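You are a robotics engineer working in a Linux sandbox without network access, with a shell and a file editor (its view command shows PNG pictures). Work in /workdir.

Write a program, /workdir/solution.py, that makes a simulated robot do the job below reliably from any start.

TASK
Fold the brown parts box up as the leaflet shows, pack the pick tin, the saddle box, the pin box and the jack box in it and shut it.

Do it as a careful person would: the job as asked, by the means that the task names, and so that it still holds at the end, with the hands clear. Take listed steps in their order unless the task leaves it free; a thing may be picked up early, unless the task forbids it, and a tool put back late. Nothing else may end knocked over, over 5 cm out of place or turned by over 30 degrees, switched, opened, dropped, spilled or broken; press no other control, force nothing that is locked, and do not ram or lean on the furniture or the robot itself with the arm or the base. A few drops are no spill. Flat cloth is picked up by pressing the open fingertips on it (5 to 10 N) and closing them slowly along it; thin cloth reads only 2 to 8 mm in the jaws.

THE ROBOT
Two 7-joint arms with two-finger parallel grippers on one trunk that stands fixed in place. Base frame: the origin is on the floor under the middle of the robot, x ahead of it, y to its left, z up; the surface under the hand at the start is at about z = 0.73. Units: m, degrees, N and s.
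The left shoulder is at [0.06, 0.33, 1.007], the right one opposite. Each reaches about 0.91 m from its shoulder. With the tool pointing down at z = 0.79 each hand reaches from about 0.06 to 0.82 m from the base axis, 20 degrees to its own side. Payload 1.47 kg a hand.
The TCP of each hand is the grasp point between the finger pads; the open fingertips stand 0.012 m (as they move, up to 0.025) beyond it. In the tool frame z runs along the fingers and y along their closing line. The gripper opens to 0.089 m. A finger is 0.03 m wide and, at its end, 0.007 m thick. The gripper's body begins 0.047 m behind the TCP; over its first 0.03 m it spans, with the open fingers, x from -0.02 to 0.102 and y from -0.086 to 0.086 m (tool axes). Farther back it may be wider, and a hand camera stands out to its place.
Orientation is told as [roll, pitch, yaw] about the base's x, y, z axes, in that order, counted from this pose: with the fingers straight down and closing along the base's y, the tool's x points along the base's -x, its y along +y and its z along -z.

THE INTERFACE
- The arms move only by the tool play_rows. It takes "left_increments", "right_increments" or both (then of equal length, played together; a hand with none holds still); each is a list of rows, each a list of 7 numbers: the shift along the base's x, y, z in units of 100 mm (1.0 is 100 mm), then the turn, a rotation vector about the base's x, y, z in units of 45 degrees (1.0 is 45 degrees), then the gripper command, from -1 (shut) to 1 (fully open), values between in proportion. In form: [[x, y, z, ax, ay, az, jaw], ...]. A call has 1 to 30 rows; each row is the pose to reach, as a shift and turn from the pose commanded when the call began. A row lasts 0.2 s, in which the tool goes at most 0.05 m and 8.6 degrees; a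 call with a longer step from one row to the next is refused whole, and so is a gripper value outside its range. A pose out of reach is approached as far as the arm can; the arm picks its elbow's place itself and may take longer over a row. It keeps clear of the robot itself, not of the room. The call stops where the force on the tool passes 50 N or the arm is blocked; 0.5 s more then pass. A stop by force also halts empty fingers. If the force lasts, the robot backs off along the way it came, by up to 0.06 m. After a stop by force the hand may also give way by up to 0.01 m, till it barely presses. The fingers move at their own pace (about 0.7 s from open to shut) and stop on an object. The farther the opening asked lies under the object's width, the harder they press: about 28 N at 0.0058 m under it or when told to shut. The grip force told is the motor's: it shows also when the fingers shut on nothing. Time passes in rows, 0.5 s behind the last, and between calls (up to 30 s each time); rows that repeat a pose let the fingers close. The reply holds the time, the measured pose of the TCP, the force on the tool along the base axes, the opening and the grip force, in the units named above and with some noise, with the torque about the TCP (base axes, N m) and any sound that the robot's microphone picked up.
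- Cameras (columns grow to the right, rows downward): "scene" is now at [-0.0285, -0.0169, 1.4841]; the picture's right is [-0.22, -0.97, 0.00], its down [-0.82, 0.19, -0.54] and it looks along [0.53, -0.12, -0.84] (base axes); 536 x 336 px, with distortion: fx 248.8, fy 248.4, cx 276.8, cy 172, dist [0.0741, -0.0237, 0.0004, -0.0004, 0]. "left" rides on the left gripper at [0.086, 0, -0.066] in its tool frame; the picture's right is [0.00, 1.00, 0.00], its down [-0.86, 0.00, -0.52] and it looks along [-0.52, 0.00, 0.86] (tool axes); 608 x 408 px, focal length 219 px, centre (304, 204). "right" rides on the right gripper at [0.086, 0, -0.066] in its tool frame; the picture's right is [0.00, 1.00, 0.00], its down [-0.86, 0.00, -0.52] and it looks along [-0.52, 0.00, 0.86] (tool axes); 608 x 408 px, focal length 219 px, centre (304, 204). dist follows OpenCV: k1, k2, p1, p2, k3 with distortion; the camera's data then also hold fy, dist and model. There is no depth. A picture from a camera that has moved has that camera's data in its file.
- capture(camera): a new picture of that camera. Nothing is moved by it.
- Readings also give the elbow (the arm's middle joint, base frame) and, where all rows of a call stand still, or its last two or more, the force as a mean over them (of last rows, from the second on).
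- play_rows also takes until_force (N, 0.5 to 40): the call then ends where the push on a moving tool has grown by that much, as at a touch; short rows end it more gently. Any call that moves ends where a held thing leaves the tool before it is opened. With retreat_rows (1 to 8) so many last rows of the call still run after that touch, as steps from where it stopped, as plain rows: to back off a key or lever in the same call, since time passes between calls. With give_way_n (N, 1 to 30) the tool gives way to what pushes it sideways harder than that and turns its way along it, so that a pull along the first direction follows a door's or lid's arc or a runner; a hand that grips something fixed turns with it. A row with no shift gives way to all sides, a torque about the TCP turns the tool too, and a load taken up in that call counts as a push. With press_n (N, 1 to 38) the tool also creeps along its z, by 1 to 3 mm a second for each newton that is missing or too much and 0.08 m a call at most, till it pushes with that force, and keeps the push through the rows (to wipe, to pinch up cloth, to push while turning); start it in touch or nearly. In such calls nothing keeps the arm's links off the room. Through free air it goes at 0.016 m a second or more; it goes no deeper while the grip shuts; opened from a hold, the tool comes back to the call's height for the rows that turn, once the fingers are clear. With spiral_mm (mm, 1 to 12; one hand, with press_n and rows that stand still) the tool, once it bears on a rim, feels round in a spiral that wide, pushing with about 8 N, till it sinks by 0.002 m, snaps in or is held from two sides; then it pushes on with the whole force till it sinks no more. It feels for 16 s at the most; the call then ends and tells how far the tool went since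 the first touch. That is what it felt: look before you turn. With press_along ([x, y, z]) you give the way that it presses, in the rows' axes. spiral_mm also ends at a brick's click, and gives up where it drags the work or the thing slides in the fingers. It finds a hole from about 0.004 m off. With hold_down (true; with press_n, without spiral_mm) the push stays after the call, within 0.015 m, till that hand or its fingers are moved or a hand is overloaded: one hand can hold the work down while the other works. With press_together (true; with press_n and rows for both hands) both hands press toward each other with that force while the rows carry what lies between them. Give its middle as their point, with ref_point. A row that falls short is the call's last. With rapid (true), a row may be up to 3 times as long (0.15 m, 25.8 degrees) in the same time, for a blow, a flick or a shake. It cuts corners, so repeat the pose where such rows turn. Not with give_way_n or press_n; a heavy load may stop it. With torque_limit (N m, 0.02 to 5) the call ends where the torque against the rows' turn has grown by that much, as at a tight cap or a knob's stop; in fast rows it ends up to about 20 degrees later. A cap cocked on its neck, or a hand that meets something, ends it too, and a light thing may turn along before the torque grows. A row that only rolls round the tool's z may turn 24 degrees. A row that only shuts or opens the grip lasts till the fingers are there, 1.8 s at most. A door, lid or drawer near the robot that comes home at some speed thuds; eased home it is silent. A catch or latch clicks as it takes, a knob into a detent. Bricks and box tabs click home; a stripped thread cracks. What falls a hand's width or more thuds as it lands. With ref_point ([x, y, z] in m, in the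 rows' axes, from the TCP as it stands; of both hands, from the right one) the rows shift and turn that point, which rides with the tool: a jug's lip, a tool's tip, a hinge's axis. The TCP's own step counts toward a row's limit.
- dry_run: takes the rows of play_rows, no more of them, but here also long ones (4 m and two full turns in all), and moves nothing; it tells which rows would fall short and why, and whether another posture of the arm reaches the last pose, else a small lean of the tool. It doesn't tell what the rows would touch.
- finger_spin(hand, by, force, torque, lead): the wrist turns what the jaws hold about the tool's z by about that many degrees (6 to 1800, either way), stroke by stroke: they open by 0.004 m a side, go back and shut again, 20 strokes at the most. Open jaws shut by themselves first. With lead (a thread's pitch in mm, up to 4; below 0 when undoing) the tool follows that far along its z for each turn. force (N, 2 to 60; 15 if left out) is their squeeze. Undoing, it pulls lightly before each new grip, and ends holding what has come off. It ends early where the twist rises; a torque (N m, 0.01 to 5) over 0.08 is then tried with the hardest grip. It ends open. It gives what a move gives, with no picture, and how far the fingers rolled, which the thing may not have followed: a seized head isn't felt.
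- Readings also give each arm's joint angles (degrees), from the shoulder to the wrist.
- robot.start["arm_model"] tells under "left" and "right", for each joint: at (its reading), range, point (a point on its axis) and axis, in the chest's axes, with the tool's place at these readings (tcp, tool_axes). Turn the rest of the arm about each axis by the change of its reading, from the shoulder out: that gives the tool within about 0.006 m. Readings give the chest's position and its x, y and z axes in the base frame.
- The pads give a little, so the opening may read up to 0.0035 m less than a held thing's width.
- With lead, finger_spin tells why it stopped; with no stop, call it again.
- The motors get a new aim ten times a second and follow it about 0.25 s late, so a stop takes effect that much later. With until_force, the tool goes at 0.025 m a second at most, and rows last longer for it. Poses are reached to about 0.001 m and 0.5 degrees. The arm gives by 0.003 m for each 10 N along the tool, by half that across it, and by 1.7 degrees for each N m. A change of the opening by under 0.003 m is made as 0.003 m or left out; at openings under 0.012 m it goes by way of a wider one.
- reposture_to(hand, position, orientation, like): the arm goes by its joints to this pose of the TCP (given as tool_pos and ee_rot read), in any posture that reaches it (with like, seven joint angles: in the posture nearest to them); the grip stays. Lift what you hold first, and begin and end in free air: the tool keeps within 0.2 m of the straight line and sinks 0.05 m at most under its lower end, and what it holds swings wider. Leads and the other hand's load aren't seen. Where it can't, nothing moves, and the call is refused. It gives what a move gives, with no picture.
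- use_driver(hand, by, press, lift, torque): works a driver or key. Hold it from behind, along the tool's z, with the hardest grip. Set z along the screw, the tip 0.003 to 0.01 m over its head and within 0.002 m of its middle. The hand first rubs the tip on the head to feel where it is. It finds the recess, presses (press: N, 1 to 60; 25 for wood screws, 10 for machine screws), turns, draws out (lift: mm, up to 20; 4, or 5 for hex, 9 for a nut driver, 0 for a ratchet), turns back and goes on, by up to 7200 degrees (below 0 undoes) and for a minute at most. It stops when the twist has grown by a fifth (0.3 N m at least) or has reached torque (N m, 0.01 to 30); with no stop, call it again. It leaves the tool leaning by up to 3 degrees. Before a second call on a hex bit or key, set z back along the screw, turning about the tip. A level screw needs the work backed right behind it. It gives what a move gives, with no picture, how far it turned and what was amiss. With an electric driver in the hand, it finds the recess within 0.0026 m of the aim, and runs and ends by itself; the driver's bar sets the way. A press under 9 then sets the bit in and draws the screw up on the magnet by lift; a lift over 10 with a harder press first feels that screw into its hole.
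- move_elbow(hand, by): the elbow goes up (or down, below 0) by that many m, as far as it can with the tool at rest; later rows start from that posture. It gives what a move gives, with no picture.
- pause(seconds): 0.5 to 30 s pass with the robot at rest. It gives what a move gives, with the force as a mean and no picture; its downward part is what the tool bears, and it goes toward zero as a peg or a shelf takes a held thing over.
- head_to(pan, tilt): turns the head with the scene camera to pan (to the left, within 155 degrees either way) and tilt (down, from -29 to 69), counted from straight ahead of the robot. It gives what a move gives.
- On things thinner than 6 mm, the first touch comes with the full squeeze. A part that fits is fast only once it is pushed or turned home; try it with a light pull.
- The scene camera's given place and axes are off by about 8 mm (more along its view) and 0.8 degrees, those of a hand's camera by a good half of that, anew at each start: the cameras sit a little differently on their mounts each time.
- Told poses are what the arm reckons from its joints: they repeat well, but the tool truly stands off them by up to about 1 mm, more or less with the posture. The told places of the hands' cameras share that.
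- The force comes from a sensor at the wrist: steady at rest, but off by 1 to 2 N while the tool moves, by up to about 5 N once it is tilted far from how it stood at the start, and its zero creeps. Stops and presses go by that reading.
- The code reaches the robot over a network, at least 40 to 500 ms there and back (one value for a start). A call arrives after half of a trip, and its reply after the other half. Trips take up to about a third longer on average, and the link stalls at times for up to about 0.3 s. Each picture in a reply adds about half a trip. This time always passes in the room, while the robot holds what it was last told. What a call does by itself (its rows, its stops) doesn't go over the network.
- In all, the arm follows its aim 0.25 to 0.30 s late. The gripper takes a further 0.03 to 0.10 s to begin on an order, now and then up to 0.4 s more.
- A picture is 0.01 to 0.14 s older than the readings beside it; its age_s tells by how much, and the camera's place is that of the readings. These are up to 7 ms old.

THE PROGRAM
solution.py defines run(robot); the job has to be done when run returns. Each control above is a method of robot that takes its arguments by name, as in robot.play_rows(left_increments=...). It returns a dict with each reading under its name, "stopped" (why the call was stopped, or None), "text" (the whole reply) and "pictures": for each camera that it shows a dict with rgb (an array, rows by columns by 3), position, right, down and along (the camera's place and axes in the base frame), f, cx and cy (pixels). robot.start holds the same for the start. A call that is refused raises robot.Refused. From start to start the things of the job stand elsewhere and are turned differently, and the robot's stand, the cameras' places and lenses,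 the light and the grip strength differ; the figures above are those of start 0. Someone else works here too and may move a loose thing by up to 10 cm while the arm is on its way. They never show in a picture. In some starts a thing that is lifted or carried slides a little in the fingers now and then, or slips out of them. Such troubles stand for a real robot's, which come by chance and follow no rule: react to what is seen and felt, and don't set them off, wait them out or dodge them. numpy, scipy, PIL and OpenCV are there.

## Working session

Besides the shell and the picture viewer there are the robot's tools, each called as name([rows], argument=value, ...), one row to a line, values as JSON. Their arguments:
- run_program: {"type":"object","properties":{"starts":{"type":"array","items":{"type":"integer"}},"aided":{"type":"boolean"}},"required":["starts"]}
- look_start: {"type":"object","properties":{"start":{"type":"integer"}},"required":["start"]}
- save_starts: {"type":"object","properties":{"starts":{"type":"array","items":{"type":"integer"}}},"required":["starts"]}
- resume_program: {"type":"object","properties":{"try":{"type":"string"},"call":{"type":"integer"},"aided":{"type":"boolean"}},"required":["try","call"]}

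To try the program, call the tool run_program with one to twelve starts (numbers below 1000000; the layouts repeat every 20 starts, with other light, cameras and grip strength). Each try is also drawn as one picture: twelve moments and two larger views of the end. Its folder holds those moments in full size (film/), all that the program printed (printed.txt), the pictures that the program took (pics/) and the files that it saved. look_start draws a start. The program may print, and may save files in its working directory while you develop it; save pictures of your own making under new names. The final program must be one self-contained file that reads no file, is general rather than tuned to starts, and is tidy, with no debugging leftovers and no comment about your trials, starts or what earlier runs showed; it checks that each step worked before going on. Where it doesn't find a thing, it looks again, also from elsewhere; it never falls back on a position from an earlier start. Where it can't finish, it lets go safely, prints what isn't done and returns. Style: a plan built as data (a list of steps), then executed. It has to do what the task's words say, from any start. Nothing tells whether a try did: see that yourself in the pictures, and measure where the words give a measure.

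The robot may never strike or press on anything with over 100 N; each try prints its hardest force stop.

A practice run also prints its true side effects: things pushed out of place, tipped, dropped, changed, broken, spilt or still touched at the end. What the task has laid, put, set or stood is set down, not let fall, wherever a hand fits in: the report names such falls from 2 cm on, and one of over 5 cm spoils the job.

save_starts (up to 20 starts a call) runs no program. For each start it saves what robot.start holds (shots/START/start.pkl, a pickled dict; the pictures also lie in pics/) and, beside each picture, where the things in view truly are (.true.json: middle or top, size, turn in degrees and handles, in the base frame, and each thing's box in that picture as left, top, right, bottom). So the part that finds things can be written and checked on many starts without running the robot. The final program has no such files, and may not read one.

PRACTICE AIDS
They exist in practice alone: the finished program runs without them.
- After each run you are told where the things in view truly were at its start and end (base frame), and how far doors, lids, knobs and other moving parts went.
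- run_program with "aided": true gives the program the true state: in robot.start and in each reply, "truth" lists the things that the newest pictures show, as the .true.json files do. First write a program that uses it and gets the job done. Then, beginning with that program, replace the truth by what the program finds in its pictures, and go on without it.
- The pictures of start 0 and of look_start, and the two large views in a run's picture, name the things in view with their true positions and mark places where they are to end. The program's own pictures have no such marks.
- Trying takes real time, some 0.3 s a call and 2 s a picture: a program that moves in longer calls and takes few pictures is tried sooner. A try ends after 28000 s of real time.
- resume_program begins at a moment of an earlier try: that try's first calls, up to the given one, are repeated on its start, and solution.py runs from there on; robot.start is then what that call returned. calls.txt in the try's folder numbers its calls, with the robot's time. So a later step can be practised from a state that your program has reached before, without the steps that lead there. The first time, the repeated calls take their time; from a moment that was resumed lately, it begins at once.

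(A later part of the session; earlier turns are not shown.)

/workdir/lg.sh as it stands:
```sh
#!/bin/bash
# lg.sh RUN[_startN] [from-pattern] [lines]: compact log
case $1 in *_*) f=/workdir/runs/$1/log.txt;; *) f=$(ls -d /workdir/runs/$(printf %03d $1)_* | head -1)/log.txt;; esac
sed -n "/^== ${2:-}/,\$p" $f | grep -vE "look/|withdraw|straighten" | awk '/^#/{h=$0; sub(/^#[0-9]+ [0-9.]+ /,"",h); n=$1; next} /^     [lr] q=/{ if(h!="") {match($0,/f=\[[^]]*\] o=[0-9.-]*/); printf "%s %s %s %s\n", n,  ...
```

run_program(starts=[2,4], aided=true)

```text
start 2: the program ran to its end; ended at 278 s after 166 calls; force stops 0; side effects: none; picture: runs/075_start2/film.png
truly, at the start (base frame, m): brown parts box middle [0.51, 0.143, 0.732], turned 163.0 degrees; pick tin middle [0.446, -0.224, 0.738], turned -94.0 degrees; brown parts box inside top [0.51, 0.142, 0.733], turned 163.0 degrees; saddle box middle [0.641, -0.04, 0.738], turned -161.0 degrees; pin box middle [0.634, -0.183, 0.738], turned 136.0 degrees; jack box middle [0.531, -0.339, 0.739], turned -15.0 degrees; brown parts box lid flap middle [0.432, -0.111, 0.731], turned to -0.0 degrees (shut 90.0, open 0.0); brown parts box right side middle [0.404, 0.176, 0.732], turned to -0.0 degrees (shut 90.0, open 0.0); brown parts box right back ear middle [0.377, 0.087, 0.732], turned to -0.0 degrees (shut 90.0, open 0.0); brown parts box left lid wing middle [0.552, -0.063, 0.731], turned to 0.0 degrees (shut 90.0, open 0.0); brown parts box back wall middle [0.483, 0.054, 0.732], turned to -0.1 degrees (shut 90.0, open 0.0); brown parts box lid middle [0.457, -0.031, 0.731], turned to 0.1 degrees (shut 90.0, open 0.0); brown parts box right front ear middle [0.432, 0.267, 0.732], turned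 to -0.0 degrees (shut 90.0, open 0.0); brown parts box front wall middle [0.538, 0.233, 0.732], turned to -0.0 degrees (shut 90.0, open 0.0); brown parts box wall top middle [0.546, 0.26, 0.732], turned to 0.0 degrees (shut 90.0, open 0.0); brown parts box right lid wing middle [0.36, -0.004, 0.731], turned to 0.0 degrees (shut 90.0, open 0.0)
truly, at the end (base frame, m): brown parts box middle [0.508, 0.115, 0.731], turned 163.0 degrees; pick tin middle [0.449, -0.385, 0.738], turned -90.0 degrees; brown parts box inside top [0.507, 0.113, 0.733], turned 163.0 degrees; saddle box middle [0.37, -0.345, 0.738], turned -90.0 degrees; pin box middle [0.37, -0.434, 0.738], turned 180.0 degrees; jack box middle [0.531, -0.339, 0.739], turned -15.0 degrees; brown parts box inner wall middle [0.551, 0.258, 0.732], turned to 0.0 degrees (shut 90.0, open 0.0); brown parts box left lid wing middle [0.55, -0.091, 0.732], turned to 0.0 degrees (shut 90.0, open 0.0); brown parts box wall top middle [0.543, 0.231, 0.732], turned to 0.0 degrees (shut 90.0, open 0.0); brown parts box front wall middle [0.535, 0.205, 0.732], turned to 0.1 degrees (shut 90.0, open 0.0); brown parts box lid flap middle [0.43, -0.14, 0.731], turned to 0.0 degrees (shut 90.0, open 0.0); brown parts box right front ear middle [0.43, 0.238, 0.738], turned to 0.1 degrees (shut 90.0, open 0.0); brown parts box lid middle [0.455, -0.06, 0.732], turned to -0.0 degrees (shut 90.0, open 0.0); brown parts box left back ear middle [0.587, -0.007, 0.732], turned to 0.3 degrees (shut 90.0, open 0.0); brown parts box left front ear middle [0.641, 0.174, 0.732], turned to 0.3 degrees (shut 90.0, open 0.0); folded teal t-shirt middle [0.633, 0.533, 0.761], turned -89.0 degrees
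truly, parts that move: brown parts box lid flap turns from 90 (shut) to 0 (open) degrees: -0 at the start, -0 to -0 on the way, 0 at the end; brown parts box right side turns from 90 (shut) to 0 (open) degrees: -0 at the start, -0 to 35.9 on the way, 14.9 at the end; brown parts box right back ear turns from 90 (shut) to 0 (open) degrees: -0 at the start, -0 to 0.1 on the way, 0.1 at the end; brown parts box left lid wing turns from 90 (shut) to 0 (open) degrees: 0 at the start, 0 to 0 on the way, 0 at the end; brown parts box back wall turns from 90 (shut) to 0 (open) degrees: -0.1 at the start, -0.1 to 0.2 on the way, 0 at the end; brown parts box lid turns from 90 (shut) to 0 (open) degrees: 0.1 at the start, -0 to 0.1 on the way, -0 at the end; brown parts box right front ear turns from 90 (shut) to 0 (open) degrees: -0 at the start, -0 to 0.1 on the way, 0.1 at the end; brown parts box front wall turns from 90 (shut) to 0 (open) degrees: -0 at the start, -0 to 0.2 on the way, 0.1 at the end
ner wall', 'centre': [0.552, 0.263, 0.732], 'handles': [[0.556, 0.279, 0.732]], 'moves': 'turns', 'axis': [0.96, -0.29, 0.0], 'pivot': [0.545, 0.24, 0.732], 'now': 0.0, 'shut_open': [90.0, 0.0]}, {'name': 'brown parts box left lid wing', 'centre': [0.551, -0.086, 0.732], 'handles': [[0.562, -0.101, 0.732]], 'moves': 'turns', 'axis': [-0.29, -0.96, 0.0], 'pivot': [0.534, -0.078, 0.732], 'now': 0.0, 'shut_open': [90.0, 0.0]}, {'name': 'brown parts box wall top', 'centre': [0.544, 0.237, 0.732], 'moves': 'turns', 'axis': [0.96, -0.29, 0.0], 'pivot': [0.543, 0.234, 0.732], 'now': 0.0, 'shut_open': [90.0, 0.0]}, {'name': 'brown parts box front wall', 'centre': [0.536, 0.21, 0.732], 'moves': 'turns', 'axis': [0.96, -0.29, 0.0], 'pivot': [0.529, 0.187, 0.731], 'now': 0.0, 'shut_open':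 [90.0, 0.0]}, {'name': 'brown parts box lid flap', 'centre': [0.432, -0.134, 0.731], 'handles': [[0.428, -0.147, 0.731]], 'moves': 'turns', 'axis': [-0.96, 0.29, 0.0], 'pivot': [0.438, -0.115, 0.731], 'now': 0.0, 'shut_open': [90.0, 0.0]}, {'name': 'brown parts box lid', 'centre': [0.456, -0.054, 0.732], 'moves': 'turns', 'axis': [-0.96, 0.29, 0.0], 'pivot': [0.474, 0.007, 0.732], 'now': -0.0, 'shut_open': [90.0, 0.0]}, {'name': 'brown parts box left back ear', 'centre': [0.588, -0.001, 0.732], 'handles': [[0.572, -0.018, 0.732]], 'moves': 'turns', 'axis': [-0.96, 0.29, 0.0], 'pivot': [0.597, 0.025, 0.732], 'now': 0.3, 'shut_open': [90.0, 0.0]}, {'name': 'brown parts box right front ear', 'centre': [0.43, 0.243, 0.736], 'handles': [[0.441, 0.264, 0.735]], 'moves': 'turns', 'axis': [0.94, -0.28, -0.17], 'pivot': [0.421, 0.216, 0.736], 'now': 0.1, 'shut_open': [90.0, 0.0]}, {'name': 'folded teal t-shirt', 'centre': [0.633, 0.533, 0.761], 'size': [0.215, 0.244, 0.021], 'yaw': -89.0, 'tilt': 0, 'foot_top_z': [0.749, 0.773]}, {'name': 'brown parts box left front ear', 'centre': [0.642, 0.179, 0.732], 'handles': [[0.639, 0.204, 0.732]], 'moves': 'turns', 'axis': [0.96, -0.29, 0.0], 'pivot': [0.635, 0.151, 0.732], 'now': 0.3, 'shut_open': [90.0, 0.0]}], 'pictures': {}} every row is in reach
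raise the first side: left hand out of reach, approached as far as the arm can
Not done: raise the first side; raise the second side; crease the sides; turn the front to the right hand; fold the back ears in; fold the front ears in; crease the wall top; raise the front wall; roll the inner wall into its slots; press the tabs home; fold the back wall up; bring the flap to the left hand
sim 278 calls 166

start 4: the program ran to its end; ended at 630 s after 317 calls; force stops 0; side effects: none; picture: runs/075_start4/film.png
truly, at the start (base frame, m): brown parts box middle [0.526, 0.233, 0.732], turned -46.0 degrees; pick tin middle [0.672, -0.031, 0.738], turned 162.0 degrees; brown parts box inside top [0.527, 0.234, 0.733], turned -46.0 degrees; saddle box middle [0.774, 0.04, 0.738], turned -88.0 degrees; pin box middle [0.665, 0.05, 0.738], turned 87.0 degrees; jack box middle [0.754, -0.162, 0.739], turned 108.0 degrees; brown parts box left side middle [0.449, 0.313, 0.732], turned to -0.0 degrees (shut 90.0, open 0.0); brown parts box left front ear middle [0.38, 0.247, 0.732], turned to -0.0 degrees (shut 90.0, open 0.0); brown parts box left back ear middle [0.516, 0.378, 0.732], turned to -0.0 degrees (shut 90.0, open 0.0); brown parts box front wall middle [0.458, 0.168, 0.732], turned to -0.0 degrees (shut 90.0, open 0.0); brown parts box wall top middle [0.438, 0.149, 0.732], turned to 0.0 degrees (shut 90.0, open 0.0); brown parts box back wall middle [0.593, 0.298, 0.732], turned to -0.1 degrees (shut 90.0, open 0.0); brown parts box inner wall middle [0.419, 0.13, 0.732], turned to 0.0 degrees (shut 90.0, open 0.0); brown parts box right side middle [0.603, 0.153, 0.732], turned to -0.0 degrees (shut 90.0, open 0.0); brown parts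 box left lid wing middle [0.589, 0.434, 0.731], turned to 0.0 degrees (shut 90.0, open 0.0); brown parts box right front ear middle [0.535, 0.087, 0.732], turned to -0.0 degrees (shut 90.0, open 0.0)
truly, at the end (base frame, m): brown parts box middle [0.429, 0.058, 0.731], turned 21.0 degrees; pick tin middle [0.414, -0.435, 0.738], turned 180.0 degrees; brown parts box inside top [0.428, 0.06, 0.733], turned 21.0 degrees; saddle box middle [0.415, -0.346, 0.738], turned 0.0 degrees; pin box middle [0.505, -0.345, 0.738], turned 90.0 degrees; jack box middle [0.594, -0.345, 0.739], turned 180.0 degrees; brown parts box inner wall middle [0.483, -0.08, 0.732], turned to -0.5 degrees (shut 90.0, open 0.0); brown parts box right lid wing middle [0.455, 0.268, 0.732], turned to 0.2 degrees (shut 90.0, open 0.0); brown parts box wall top middle [0.473, -0.055, 0.732], turned to 0.6 degrees (shut 90.0, open 0.0); brown parts box left front ear middle [0.4, -0.03, 0.757], turned to 77.8 degrees (shut 90.0, open 0.0); brown parts box right front ear middle [0.513, 0.013, 0.759], turned to 75.0 degrees (shut 90.0, open 0.0); brown parts box front wall middle [0.463, -0.029, 0.732], turned to 0.0 degrees (shut 90.0, open 0.0); brown parts box lid flap middle [0.332, 0.306, 0.732], turned to 0.0 degrees (shut 90.0, open 0.0); brown parts box right back ear middle [0.461, 0.149, 0.759], turned to 75.1 degrees (shut 90.0, open 0.0); brown parts box lid middle [0.362, 0.228, 0.732], turned to 0.0 degrees (shut 90.0, open 0.0); brown parts box left side middle [0.348, 0.027, 0.756], turned to 87.9 degrees (shut 90.0, open 0.0)
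truly, parts that move: brown parts box left side turns from 90 (shut) to 0 (open) degrees: -0 at the start, -0 to 148.4 on the way, 87.9 at the end; brown parts box left front ear turns from 90 (shut) to 0 (open) degrees: -0 at the start, -27.8 to 139.3 on the way, 77.8 at the end; brown parts box left back ear turns from 90 (shut) to 0 (open) degrees: -0 at the start, -28.1 to 139.6 on the way, 77.7 at the end; brown parts box front wall turns from 90 (shut) to 0 (open) degrees: -0 at the start, -0.1 to 0.3 on the way, 0 at the end; brown parts box wall top turns from 90 (shut) to 0 (open) degrees: 0 at the start, 0 to 1.1 on the way, 0.6 at the end; brown parts box back wall turns from 90 (shut) to 0 (open) degrees: -0.1 at the start, -0.5 to 0.1 on the way, 0 at the end; brown parts box inner wall turns from 90 (shut) to 0 (open) degrees: 0 at the start, -0.5 to 0.6 on the way, -0.5 at the end; brown parts box right side turns from 90 (shut) to 0 (open) degrees: -0 at the start, -0 to 148.3 on the way, 82.9 at the end
05, -0.345, 0.738], 'size': [0.052, 0.036, 0.016], 'yaw': 90.0, 'tilt': 0, 'foot_top_z': [0.73, 0.746]}, {'name': 'jack box', 'centre': [0.594, -0.345, 0.739], 'size': [0.054, 0.04, 0.018], 'yaw': 180.0, 'tilt': 0, 'foot_top_z': [0.73, 0.748]}, {'name': 'thumb nut', 'centre': [0.658, -0.472, 0.896], 'size': [0.02, 0.019, 0.013], 'yaw': -90.0, 'tilt': 0, 'foot_top_z': [0.889, 0.902]}, {'name': 'brown parts box left back ear', 'centre': [0.567, 0.117, 0.75], 'handles': [[0.588, 0.11, 0.743]], 'moves': 'turns', 'axis': [0.0, -0.66, -0.75], 'pivot': [0.54, 0.118, 0.751], 'now': 0.2, 'shut_open': [90.0, 0.0]}, {'name': 'brown parts box right back ear', 'centre': [0.566, -0.097, 0.732], 'handles': [[0.587, -0.093, 0.732]], 'moves': 'turns', 'axis': [-0.01, -1.0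, 0.0], 'pivot': [0.539, -0.097, 0.732], 'now': 0.1, 'shut_open': [90.0, 0.0]}, {'name': 'brown parts box left side', 'centre': [0.474, 0.117, 0.75], 'moves': 'turns', 'axis': [1.0, -0.01, 0.0], 'pivot': [0.474, 0.101, 0.732], 'now': 48.8, 'shut_open': [90.0, 0.0]}, {'name': 'thumb nut', 'centre': [0.714, -0.472, 0.896], 'size': [0.02, 0.019, 0.013], 'yaw': -90.0, 'tilt': 0, 'foot_top_z': [0.889, 0.902]}, {'name': 'brown parts box right lid wing', 'centre': [0.658, -0.087, 0.732], 'handles': [[0.67, -0.101, 0.732]], 'moves': 'turns', 'axis': [-1.0, 0.01, 0.0], 'pivot': [0.655, -0.068, 0.731], 'now': 0.2, 'shut_open': [90.0, 0.0]}, {'name': 'brown parts box right side', 'centre': [0.473, -0.096, 0.732], 'moves': 'turns', 'axis': [-1.0, 0.01, 0.0], 'pivot': [0.473, -0.072, 0.732], 'now': 0.3, 'shut_open': [90.0, 0.0]}, {'name': 'brown parts box left lid wing', 'centre': [0.659, 0.114, 0.732], 'handles': [[0.671, 0.129, 0.732]], 'moves': 'turns', 'axis': [1.0, -0.01, 0.0], 'pivot': [0.656, 0.096, 0.731], 'now': 0.0, 'shut_open': [90.0, 0.0]}, {'name': 'brown parts box left front ear', 'centre': [0.379, 0.118, 0.75], 'handles': [[0.356, 0.111, 0.743]], 'moves': 'turns', 'axis': [0.0, 0.66, 0.75], 'pivot': [0.408, 0.118, 0.75], 'now': 0.1, 'shut_open': [90.0, 0.0]}, {'name': 'brown parts box right front ear', 'centre': [0.378, -0.096, 0.732], 'handles': [[0.355, -0.091, 0.732]], 'moves': 'turns', 'axis': [0.01, 1.0, 0.0], 'pivot': [0.407, -0.097, 0.732], 'now': 0.3, 'shut_open': [90.0, 0.0]}], 'pictures': {}} every row is in reach
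Not done: crease the wall top; raise the front wall; roll the inner wall into its slots; press the tabs home; fold the back wall up; bring the flap to the left hand
sim 630 calls 317
```

```bash
cd /workdir; cut -c1-260 runs/075_start2/printed.txt | head -30; grep -o "'pictures': {}}.*" runs/075_start2/printed.txt runs/075_start4/printed.txt | cut -c1-400; ./lg.sh 075_start2 "raise the first" 60
```

```text
{'stopped': None, 'right hand would fall short': 'row 5, 6, 7, 8, 9, 10, 11, 12, 13, 14 (row 5: the arm is stretched; short by 0.023 m and 6.0 degrees; another posture of the arm reaches the last pose)', 'truth': [{'name': 'brown parts box', 'centre': [0.51, 0
{'stopped': None, 'right hand would fall short': 'row 5, 6, 7, 8, 9, 10, 11, 12, 13, 14 (row 5: the arm is stretched; short by 0.024 m and 9.0 degrees; another posture of the arm reaches the last pose)', 'truth': [{'name': 'brown parts box', 'centre': [0.51, 0
{'stopped': None, 'every row is in reach': '', 'truth': [{'name': 'brown parts box', 'centre': [0.51, 0.143, 0.732], 'size': [0.173, 0.138, 0.003], 'yaw': 163.0, 'tilt': 0, 'foot_top_z': [0.73, 0.733]}, {'name': 'pick tin', 'centre': [0.449, -0.385, 0.738], 's
raise the first side: left hand out of reach, approached as far as the arm can
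raise the first side: left hand out of reach, approached as far as the arm can
{'stopped': None, 'right hand would fall short': 'row 5, 6, 7, 8, 9, 10, 11, 12, 13, 14 (row 5: the arm is stretched; short by 0.022 m and 6.0 degrees; another posture of the arm reaches the last pose)', 'truth': [{'name': 'brown parts box', 'centre': [0.511, 
{'stopped': None, 'right hand would fall short': 'row 5, 6, 7, 8, 9, 10, 11, 12, 13, 14 (row 5: the arm is stretched; short by 0.019 m and 7.0 degrees; another posture of the arm reaches the last pose)', 'truth': [{'name': 'brown parts box', 'centre': [0.511, 
{'stopped': None, 'every row is in reach': '', 'truth': [{'name': 'brown parts box', 'centre': [0.511, 0.136, 0.731], 'size': [0.173, 0.138, 0.003], 'yaw': 163.0, 'tilt': 0, 'foot_top_z': [0.73, 0.733]}, {'name': 'pick tin', 'centre': [0.449, -0.385, 0.738], '
raise the first side: left hand out of reach, approached as far as the arm can
{'stopped': None, 'right hand would fall short': 'row 5, 6, 7, 8, 9, 10, 11, 12, 13, 14 (row 5: the arm is stretched; short by 0.018 m and 5.0 degrees; another posture of the arm reaches the last pose)', 'truth': [{'name': 'brown parts box', 'centre': [0.51, 0
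{'stopped': None, 'right hand would fall short': 'row 5, 6, 7, 8, 9, 10, 11, 12, 13, 14 (row 5: the arm is stretched; short by 0.017 m and 6.0 degrees; another posture of the arm reaches the last pose)', 'truth': [{'name': 'brown parts box', 'centre': [0.51, 0
{'stopped': None, 'every row is in reach': '', 'truth': [{'name': 'brown parts box', 'centre': [0.51, 0.132, 0.731], 'size': [0.173, 0.138, 0.003], 'yaw': 163.0, 'tilt': 0, 'foot_top_z': [0.73, 0.733]}, {'name': 'pick tin', 'centre': [0.449, -0.385, 0.738], 's
raise the first side: left hand out of reach, approached as far as the arm can
{'stopped': None, 'right hand would fall short': 'row 5, 6, 7, 8, 9, 10, 11, 12, 13, 14 (row 5: the arm is stretched; short by 0.015 m and 4.0 degrees; another posture of the arm reaches the last pose)', 'truth': [{'name': 'brown parts box', 'centre': [0.51, 0
{'stopped': None, 'right hand would fall short': 'row 5, 6, 7, 8, 9, 10, 11, 12, 13, 14 (row 5: the arm is stretched; short by 0.014 m and 5.0 degrees; another posture of the arm reaches the last pose)', 'truth': [{'name': 'brown parts box', 'centre': [0.51, 0
{'stopped': None, 'every row is in reach': '', 'truth': [{'name': 'brown parts box', 'centre': [0.51, 0.127, 0.732], 'size': [0.173, 0.138, 0.003], 'yaw': 163.0, 'tilt': 0, 'foot_top_z': [0.73, 0.733]}, {'name': 'pick tin', 'centre': [0.449, -0.385, 0.738], 's
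raise the first side: left hand out of reach, approached as far as the arm can
{'stopped': None, 'right hand would fall short': 'row 5, 8, 9, 10, 11, 12, 13, 14 (row 5: the arm is stretched; short by 0.009 m and 2.0 degrees; another posture of the arm reaches the last pose)', 'truth': [{'name': 'brown parts box', 'centre': [0.509, 0.121,
{'stopped': None, 'right hand would fall short': 'row 5, 8, 9, 10, 11, 12, 13 (row 5: the arm is stretched; short by 0.007 m and 3.0 degrees; another posture of the arm reaches the last pose)', 'truth': [{'name': 'brown parts box', 'centre': [0.509, 0.121, 0.7
{'stopped': None, 'every row is in reach': '', 'truth': [{'name': 'brown parts box', 'centre': [0.509, 0.121, 0.731], 'size': [0.173, 0.138, 0.003], 'yaw': 163.0, 'tilt': 0, 'foot_top_z': [0.73, 0.733]}, {'name': 'pick tin', 'centre': [0.449, -0.385, 0.738], '
raise the first side: left hand out of reach, approached as far as the arm can
Not done: raise the first side; raise the second side; crease the sides; turn the front to the right hand; fold the back ears in; fold the front ears in; crease the wall top; raise the front wall; roll the inner wall into its slots; press the tabs home; fold t
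sim 278 calls 166
runs/075_start2/printed.txt:'pictures': {}} right hand would fall short: row 5, 6, 7, 8, 9, 10, 11, 12, 13, 14 (row 5: the arm is stretched; short by 0.023 m and 6.0 degrees; another posture of the arm reaches the last pose)
runs/075_start2/printed.txt:'pictures': {}} right hand would fall short: row 5, 6, 7, 8, 9, 10, 11, 12, 13, 14 (row 5: the arm is stretched; short by 0.024 m and 9.0 degrees; another posture of the arm reaches the last pose)
runs/075_start2/printed.txt:'pictures': {}} every row is in reach
runs/075_start2/printed.txt:'pictures': {}} right hand would fall short: row 5, 6, 7, 8, 9, 10, 11, 12, 13, 14 (row 5: the arm is stretched; short by 0.022 m and 6.0 degrees; another posture of the arm reaches the last pose)
runs/075_start2/printed.txt:'pictures': {}} right hand would fall short: row 5, 6, 7, 8, 9, 10, 11, 12, 13, 14 (row 5: the arm is stretched; short by 0.019 m and 7.0 degrees; another posture of the arm reaches the last pose)
runs/075_start2/printed.txt:'pictures': {}} every row is in reach
runs/075_start2/printed.txt:'pictures': {}} right hand would fall short: row 5, 6, 7, 8, 9, 10, 11, 12, 13, 14 (row 5: the arm is stretched; short by 0.018 m and 5.0 degrees; another posture of the arm reaches the last pose)
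runs/075_start2/printed.txt:'pictures': {}} right hand would fall short: row 5, 6, 7, 8, 9, 10, 11, 12, 13, 14 (row 5: the arm is stretched; short by 0.017 m and 6.0 degrees; another posture of the arm reaches the last pose)
runs/075_start2/printed.txt:'pictures': {}} every row is in reach
runs/075_start2/printed.txt:'pictures': {}} right hand would fall short: row 5, 6, 7, 8, 9, 10, 11, 12, 13, 14 (row 5: the arm is stretched; short by 0.015 m and 4.0 degrees; another posture of the arm reaches the last pose)
runs/075_start2/printed.txt:'pictures': {}} right hand would fall short: row 5, 6, 7, 8, 9, 10, 11, 12, 13, 14 (row 5: the arm is stretched; short by 0.014 m and 5.0 degrees; another posture of the arm reaches the last pose)
runs/075_start2/printed.txt:'pictures': {}} every row is in reach
runs/075_start2/printed.txt:'pictures': {}} right hand would fall short: row 5, 8, 9, 10, 11, 12, 13, 14 (row 5: the arm is stretched; short by 0.009 m and 2.0 degrees; another posture of the arm reaches the last pose)
runs/075_start2/printed.txt:'pictures': {}} right hand would fall short: row 5, 8, 9, 10, 11, 12, 13 (row 5: the arm is stretched; short by 0.007 m and 3.0 degrees; another posture of the arm reaches the last pose)
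runs/075_start2/printed.txt:'pictures': {}} every row is in reach
runs/075_start4/printed.txt:'pictures': {}} right hand would fall short: row 5, 6, 7, 8, 9, 10, 11, 12, 13, 14 (row 5: the arm is stretched; short by 0.014 m and 2.0 degrees; another posture of the arm reaches the last pose)
runs/075_start4/printed.txt:'pictures': {}} right hand would fall short: row 5, 6, 7, 8, 9, 10, 11, 12, 13, 14, 15 (row 5: the arm is stretched; short by 0.006 m and 23.0 degrees; no clear posture reaches the last pose from here; it does with the tool turned by [10.0, -11.0, 0.0] degrees about the base axes)
runs/075_start4/printed.txt:'pictures': {}} every row is in reach
runs/075_start4/printed.txt:'pictures': {}} every row is in reach
== raise the first side (after call 64)
#68 raise_side/hold/approach/go    r f=[-0.1, -0.4, 0.5] o=0.0
#70 raise_side/hold    r f=[-5.0, -4.7, 19.6] o=0.0
#71 raise_side/hold    r f=[0.8, 0.6, 15.2] o=0.0
#72 raise_side/hold ['press_n', 'press_along', 'hold_down']   r f=[-4.0, -3.9, 25.8] o=0.0
#73 raise_side/lift/pry/go    l f=[-0.5, -0.5, 0.2] o=49.9
#74 raise_side/lift/pry    l f=[-3.8, 1.3, 11.6] o=51.5
#75 raise_side/lift/pry    l f=[-4.4, 1.7, 11.1] o=51.5
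#76 raise_side/lift/pry ['press_n', 'press_along']   l f=[-10.7, 3.0, -0.6] o=52.7
     T RS=17 [519, 144, 731, 163.0, 0]
#77 let_go    l f=[-0.6, -0.1, -0.4] o=68.8
     T RS=2 [519, 144, 731, 163.0, 0]
#78 let_go    l f=[-0.2, -0.5, 0.0] o=68.8
#79 let_go    r f=[0.1, -0.6, 0.0] o=0.0
LOOK raise the first side | (511,136,163) 
#89 raise_side/hold/approach/go    r f=[-0.4, -1.0, 0.1] o=0.0
#91 raise_side/hold    r f=[-4.4, -4.4, 19.1] o=0.0
#92 raise_side/hold    r f=[0.1, 0.7, 15.2] o=0.0
#93 raise_side/hold ['press_n', 'press_along', 'hold_down']   r f=[-4.8, -3.5, 25.7] o=0.0
#94 raise_side/lift/pry/go    l f=[-0.4, -0.2, -0.8] o=49.6
#95 raise_side/lift/pry    l f=[-5.3, 3.7, 14.6] o=51.5
#96 raise_side/lift/pry    l f=[-5.7, 3.3, 14.9] o=51.2
#97 raise_side/lift/pry ['press_n', 'press_along']   l f=[-0.7, -0.2, -0.3] o=49.9
#98 let_go    l f=[-0.4, -0.3, -0.1] o=49.6
#99 let_go    r f=[0.1, -0.4, 0.4] o=0.0
LOOK raise the first side | (510,132,163) RS=3
#109 raise_side/hold/approach/go    r f=[-0.1, -0.5, 0.4] o=0.0
#111 raise_side/hold    r f=[-4.9, -4.8, 18.6] o=0.0
#112 raise_side/hold    r f=[0.1, 0.5, 15.6] o=0.0
#113 raise_side/hold ['press_n', 'press_along', 'hold_down']   r f=[-4.6, -3.8, 26.2] o=0.0
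#114 raise_side/lift/pry/go    l f=[-0.4, -0.4, -0.1] o=49.6
#115 raise_side/lift/pry    l f=[-4.2, 3.9, 13.7] o=51.2
#116 raise_side/lift/pry    l f=[-5.8, 3.5, 13.3] o=51.2
#117 raise_side/lift/pry ['press_n', 'press_along']   l f=[-10.6, 2.6, -0.3] o=52.1
     T RS=23 [517, 133, 731, 163.0, 0]
#118 let_go    l f=[-0.6, -0.5, -0.5] o=67.6
     T RS=6 [518, 133, 731, 163.0, 0]
#119 let_go    r f=[-0.4, 0.0, 0.5] o=0.0
LOOK raise the first side | (510,127,163) RS=6
#129 raise_side/hold/approach/go    r f=[-0.2, -0.1, 0.0] o=0.0
#131 raise_side/hold    r f=[-5.0, -5.2, 18.9] o=0.0
#132 raise_side/hold    r f=[2.9, 3.0, 14.1] o=0.0
#133 raise_side/hold ['press_n', 'press_along', 'hold_down']   r f=[-2.9, -1.9, 26.7] o=0.0
#134 raise_side/lift/pry/go    l f=[-0.8, -0.7, 0.1] o=49.9
#135 raise_side/lift/pry    l f=[-2.7, 1.5, 9.8] o=51.2
#136 raise_side/lift/pry    l f=[-5.1, 1.3, 9.0] o=51.5
#137 raise_side/lift/pry ['press_n', 'press_along']   l f=[-10.8, 3.0, 1.4] o=52.7
     T RS=30 [516, 128, 731, 163.0, 0]
#138 let_go    l f=[-0.2, -0.5, -0.7] o=68.5
     T RS=10 [516, 128, 731, 163.0, 0]
#139 let_go    r f=[-0.7, 0.0, 0.3] o=0.0
LOOK raise the first side | (509,120,163) RS=10
#149 raise_side/hold/approach/go    r f=[-0.3, -0.4, -0.1] o=0.0
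#151 raise_side/hold    r f=[-5.1, -5.4, 19.7] o=0.0
#152 raise_side/hold    r f=[1.7, 1.9, 16.1] o=0.0
#153 raise_side/hold ['press_n', 'press_along', 'hold_down']   r f=[-3.1, -2.4, 26.7] o=0.0
#154 raise_side/lift/pry/go    l f=[-0.5, -0.5, -0.1] o=49.9
#155 raise_side/lift/pry    l f=[-4.2, 3.1, 13.8] o=51.5
#156 raise_side/lift/pry    l f=[-5.0, 2.0, 10.4] o=51.5
#157 raise_side/lift/pry ['press_n', 'press_along']   l f=[-8.5, 1.6, 0.6] o=52.1
```

```bash
cd /workdir; ./lg.sh 075_start4 "crease the wall top" 70
```

```text
== crease the wall top (after call 191)
#192 crease_wall_top/hold/approach/go    l f=[-0.2, 0.1, 0.0] o=0.0
#194 crease_wall_top/hold    l f=[-5.1, 7.4, 24.8] o=0.0
#195 crease_wall_top/hold    l f=[1.6, -2.5, 18.6] o=0.0
#196 crease_wall_top/hold ['press_n', 'press_along', 'hold_down']   l f=[-0.5, 0.5, 26.4] o=0.0
#197 crease_wall_top/pry/go    r f=[-0.3, -0.8, 0.0] o=49.9
#198 crease_wall_top/pry    r f=[-3.8, -2.1, 6.6] o=50.4
#199 crease_wall_top/pry    r f=[-1.1, -2.4, 3.7] o=50.4
#200 crease_wall_top/pry ['press_n', 'press_along']   r f=[0.1, -0.6, -0.9] o=49.9
     T LS=85 LFE=80 [470, 27, 732, 4.0, 0]
#201 crease_wall_top    r f=[-0.1, -0.3, -0.6] o=40.0
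#202 crease_wall_top/slip_under    r f=[-0.2, -0.1, -0.8] o=29.9
#203 crease_wall_top/slip_under    r f=[0.0, -2.9, -1.1] o=30.4
#204 crease_wall_top    r f=[-0.1, -1.4, 1.3] o=29.9
#205 crease_wall_top    r f=[0.0, -0.2, -0.8] o=29.9
#206 crease_wall_top    r f=[0.0, -0.6, -0.6] o=26.8
#207 crease_wall_top    r f=[-0.4, -0.5, -0.4] o=26.8
#208 crease_wall_top    r f=[-0.2, -0.3, -0.5] o=29.9
#209 crease_wall_top/pause ['seconds']   l f=[-0.5, 1.7, 25.9] o=0.0
#210 crease_wall_top    r f=[-0.1, -0.4, -0.9] o=43.9
     T LFE=78 [468, 30, 731, 4.0, 0]
LOOK crease the wall top | (468,30,4) LS=85
#217 crease_wall_top/hold/approach/go    l f=[-0.5, -0.1, 0.3] o=0.0
#219 crease_wall_top/hold    l f=[-5.2, 7.3, 25.5] o=0.0
#220 crease_wall_top/hold    l f=[0.7, 0.2, 22.1] o=0.0
#221 crease_wall_top/hold ['press_n', 'press_along', 'hold_down']   l f=[-2.2, 2.2, 26.6] o=0.0
#222 crease_wall_top/pry/go    r f=[-0.1, -1.0, 0.0] o=50.4
#223 crease_wall_top/pry    r f=[-2.9, -2.6, 6.5] o=50.7
#224 crease_wall_top/pry    r f=[-2.6, -2.6, 5.5] o=50.7
#225 crease_wall_top/pry ['press_n', 'press_along']   r f=[-0.3, -0.6, -0.5] o=50.4
#226 crease_wall_top    r f=[0.1, -0.5, -0.8] o=40.0
#227 crease_wall_top/slip_under    r f=[-0.2, -0.5, -0.9] o=30.4
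#228 crease_wall_top/slip_under    r f=[-0.4, -3.6, -1.0] o=30.7
#229 crease_wall_top    r f=[0.2, -1.7, 1.0] o=30.4
#230 crease_wall_top    r f=[0.0, -0.5, -0.9] o=30.4
#231 crease_wall_top    r f=[-0.1, -0.8, -0.5] o=27.3
#232 crease_wall_top    r f=[0.0, -0.9, -0.4] o=27.3
#233 crease_wall_top    r f=[-0.2, -0.8, -0.4] o=30.4
#234 crease_wall_top/pause ['seconds']   l f=[-0.4, 2.4, 26.8] o=0.0
#235 crease_wall_top    r f=[-0.1, -0.7, -0.6] o=43.9
LOOK crease the wall top | (459,38,9) 
#242 crease_wall_top/hold/approach/go    l f=[-0.4, -0.1, 0.9] o=0.0
#244 crease_wall_top/hold    l f=[-5.2, 7.4, 25.8] o=0.0
#245 crease_wall_top/hold    l f=[-0.6, -0.1, 21.7] o=0.0
#246 crease_wall_top/hold ['press_n', 'press_along', 'hold_down']   l f=[-1.9, 2.1, 27.5] o=0.0
#247 crease_wall_top/pry/go    r f=[-0.1, -0.8, 0.1] o=50.4
#248 crease_wall_top/pry    r f=[-1.6, -2.0, 5.5] o=50.7
#249 crease_wall_top/pry    r f=[-0.7, -2.6, 2.9] o=50.7
#250 crease_wall_top/pry ['press_n', 'press_along']   r f=[-0.1, -0.8, -0.4] o=50.4
     T LS=88 [452, 42, 732, 13.0, 0]
#251 crease_wall_top    r f=[0.0, -0.6, -0.5] o=39.5
#252 crease_wall_top/slip_under    r f=[-0.2, -0.6, -0.6] o=29.6
#253 crease_wall_top/slip_under    r f=[0.7, -3.0, -0.4] o=29.9
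#254 crease_wall_top    r f=[0.7, -1.0, 1.0] o=29.6
#255 crease_wall_top    r f=[0.0, -0.4, -0.7] o=29.6
#256 crease_wall_top    r f=[-0.1, -0.8, -0.4] o=29.6
#257 crease_wall_top    r f=[-0.3, -1.0, -0.1] o=29.6
#258 crease_wall_top    r f=[-0.5, -0.7, 0.1] o=29.6
#259 crease_wall_top/pause ['seconds']   l f=[-0.9, 2.1, 26.1] o=0.0
#260 crease_wall_top    r f=[0.0, -0.5, -0.3] o=43.7
LOOK crease the wall top | (450,45,13) LS=88
#267 crease_wall_top/hold/approach/go    l f=[-0.3, 0.3, 0.7] o=0.0
#269 crease_wall_top/hold    l f=[-5.2, 7.4, 25.5] o=0.0
#270 crease_wall_top/hold    l f=[1.6, -2.2, 20.2] o=0.0
#271 crease_wall_top/hold ['press_n', 'press_along', 'hold_down']   l f=[0.2, 0.2, 26.2] o=0.0
#272 crease_wall_top/pry/go    r f=[-0.1, -0.7, 0.4] o=50.4
#273 crease_wall_top/pry    r f=[-2.0, -2.4, 6.4] o=50.7
#274 crease_wall_top/pry    r f=[-1.5, -2.3, 3.9] o=50.7
#275 crease_wall_top/pry ['press_n', 'press_along']   r f=[-0.4, -0.5, -0.4] o=50.4
     T LS=90 [443, 48, 732, 18.0, 0]
```

```bash
cd /workdir; ls runs/074_start9 | head -50; ls src_old; grep -E "^(#7[3-7] |     l q)" -A1 runs/075_start2/log.txt | sed -n '/#73/,/#78/p' | head -20
```

```text
calls.txt
film
film.png
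log.txt
pics
printed.txt
rec.pkl
solution.py
step00.pkl
step01.pkl
step02.pkl
step03.pkl
step04.pkl
step05.pkl
step06.pkl
step07.pkl
step08.pkl
step09.pkl
step10.pkl
step11.pkl
step12.pkl
step13.pkl
step14.pkl
step15.pkl
step16.pkl
step17.pkl
step18.pkl
step19.pkl
step20.pkl
step21.pkl
step22.pkl
step23.pkl
step24.pkl
step25.pkl
step26.pkl
step27.pkl
step28.pkl
step29.pkl
dev.py
exp056.py
motion.py
#73 121.8 raise_side/lift/pry/go   
     l q=[-7, 1, 31, 158, -7, 12, 103] p=[393.8, 179.0, 776.1] f=[-0.5, -0.5, 0.2] o=49.9 
#74 123.3 raise_side/lift/pry   
     l q=[-5, 6, 26, 157, -21, 9, 114] p=[393.6, 178.4, 756.7] f=[-3.8, 1.3, 11.6] o=51.5 
#75 124.4 raise_side/lift/pry   
     l q=[-5, 6, 26, 156, -20, 10, 114] p=[395.1, 177.9, 757.1] f=[-4.4, 1.7, 11.1] o=51.5 
#76 128.7 raise_side/lift/pry ['press_n', 'press_along']  
     l q=[16, 6, -5, 152, -89, -3, 174] p=[407.7, 174.1, 777.0] f=[-10.7, 3.0, -0.6] o=52.7 {'left hand out of reach, approached as far as the arm can': 'row 18 (row 18: joint 7 at its end (1 is at the shoulder); short by 0.002 m and 1.0 degrees)'}
     T RS=17 [519, 144, 731, 163.0, 0]
#77 130.3 let_go   
     l q=[0, 6, 11, 151, -92, -2, 176] p=[415.4, 172.1, 782.3] f=[-0.6, -0.1, -0.4] o=68.8 {'left hand out of reach, approached as far as the arm can': 'row 1 (row 1: joint 7 at its end (1 is at the shoulder); short by 0.004 m and 0.0 degrees)'}
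     T RS=2 [519, 144, 731, 163.0, 0]
--
     l q=[18, -12, 3, 167, -20, 2, 114] p=[396.9, 178.1, 827.9] f=[-0.2, -0.5, 0.0] o=68.8 
#79 133.9 let_go   
--
     l q=[42, 18, -60, 104, 36, 76, -29] p=[568.5, 352.7, 972.5] f=[0.2, -0.5, 0.8] o=0.0 
     r q=[10, 10, 3, 107, 22, 61, 3] p=[567.9, -143.8, 972.8] f=[-0.2, -0.5, 0.1] o=0.0 
--
     l q=[-12, 10, 1, 105, 20, 71, -19] p=[568.6, 352.7, 973.0] f=[0.1, -0.9, 0.7] o=0.0 
```

```bash
cd /workdir; ./lg.sh 074_start9 "pry" 110 | head -110
```

```text
(no output)
```

```bash
cd /workdir; sed -n '/def front_hinge/,/def raise_front_wall/p' runs/074_start9/solution.py; grep -n "Step(" runs/074_start9/solution.py | sed -n 7,16p | cut -c1-220; grep "^==" runs/074_start2/log.txt
```

```text
    def front_hinge(self):
        return Hinge(self.box, (0, -69.1), -90, RIGHT)

    def inner_wall_end(self):
        return on_inner_wall([self.box[name] for name in ROLL], 47)

    def curl(self):
        """The angle between the front wall and the inner wall."""
        return self.box["wall top"] + self.box["inner wall"]

    def pry_inner_wall(self):
        hinge = self.front_hinge()
        self.hold(LEFT, 0, 18, 90)
        self.pry(hinge, 103, ((-2, 12, 10), (-6, 26, 14), (-14, 39, 19), (-25, 50, 25), (-31, 54, 28)), 8)
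        self.arms.move({RIGHT: [hinge.pose(92, 46, 34, 50), hinge.pose(112, 45, 34, 50)]}, speed=0.04)

    def on_end(self, angles, gap=0):
        """The right hand's fingers along both faces of the inner wall, for these angles of the three creases."""
        return self.front_hinge().centred(*on_inner_wall(angles, 24), 90 - sum(angles), gap)

    def bend_wall_top(self):
        arms, hinge = self.arms, self.front_hinge()
        self.hold(LEFT, 0, 18, 90)
        arms.go({RIGHT: hinge.pose(114, 5, 38, 30)}, 80)
        arms.move({RIGHT: [hinge.pose(*p) for p in ((94, 5, 38, 30), (76, 24, 42, 26), (65, 40, 38, 24))]}, speed=0.05)
        self.pinch(RIGHT, self.on_end((19, 27, 6)))
        arms.move({RIGHT: [self.on_end(a) for a in ((12, 45, 10), (8, 66, 16))]}, speed=0.04, turn=25, rest=8, carrying=True)
        arms.move({RIGHT: self.on_end((5, 48, 6))}, speed=0.04, turn=25, carrying=True)
        self.release(RIGHT)

    def crease_wall_top(self):
        """Overbends this crease first: the wall top must come down on the ears, and later drop the tabs into their slots."""
        arms, hinge, (d, z) = self.arms, self.front_hinge(), self.inner_wall_end()
        low = np.clip(z - 22, 6, 24)
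        way = [hinge.centred(*point, 25) for point in ((d + 32, low), (max(d - 5, 66), low), (58, max(low, 19)), (46, 24), (39, 23))]
        self.hold(LEFT, 0, 18, 90)
        arms.go({RIGHT: way[0]})
        arms.move({RIGHT: way[1:]}, speed=0.04)
        arms.pause(3)
        arms.move({RIGHT: [way[-2], hinge.centred(95, 30, 25)]}, speed=0.03)

    def raise_front_wall(self):
1000:    Step("fold the back ears in", Job.fold_ears, Job.ears_in, (1,), (EARS[-1, 1], EARS[1, 1])),
1001:    Step("fold the front ears in", Job.fold_ears, Job.ears_in, (-1,), (EARS[-1, -1], EARS[1, -1])),
1002:    Step("lift the inner wall's end", Job.pry_inner_wall, lambda job: job.inner_wall_end()[1] > 11, bends=ROLL, tries=6),
1003:    Step("bend the wall top", Job.bend_wall_top, lambda job: job.curl() > 29, bends=ROLL),
1004:    Step("crease the wall top", Job.crease_wall_top, lambda job: job.curl() > 54, bends=ROLL, tries=2),
1005:    Step("raise the front wall", Job.raise_front_wall, lambda job: job.box["front wall"] > 17, bends=ROLL),
1006:    Step("roll the inner wall into its slots", Job.roll_inner_wall, lambda job: job.box["front wall"] > 78, bends=ROLL, tries=3),
1007:    Step("press the tabs home", Job.press_tabs_home, lambda job: job.box["front wall"] > 78 and (job.arms.clicks > 1 or job.pressed),
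1009:    Step("fold the back wall up", Job.fold_back_wall, lambda job: job.box["back wall"] > 25, bends=("back wall", "tray")),
1010:    Step("bring the flap to the left hand", Job.bring, Job.stands_at, ("flap",), ("tray",)),
== find the blank (after call 0)
== set the saddle box aside (after call 24)
== set the pin box aside (after call 38)
== set the pick tin aside (after call 52)
== set the jack box aside (after call 65)
== raise the first side (after call 65)
== raise the second side (after call 137)
== crease the sides (after call 163)
== turn the front to the right hand (after call 175)
== fold the back ears in (after call 186)
== fold the front ears in (after call 204)
== lift the inner wall's end (after call 223)
== bend the wall top (after call 255)
== crease the wall top (after call 273)
```

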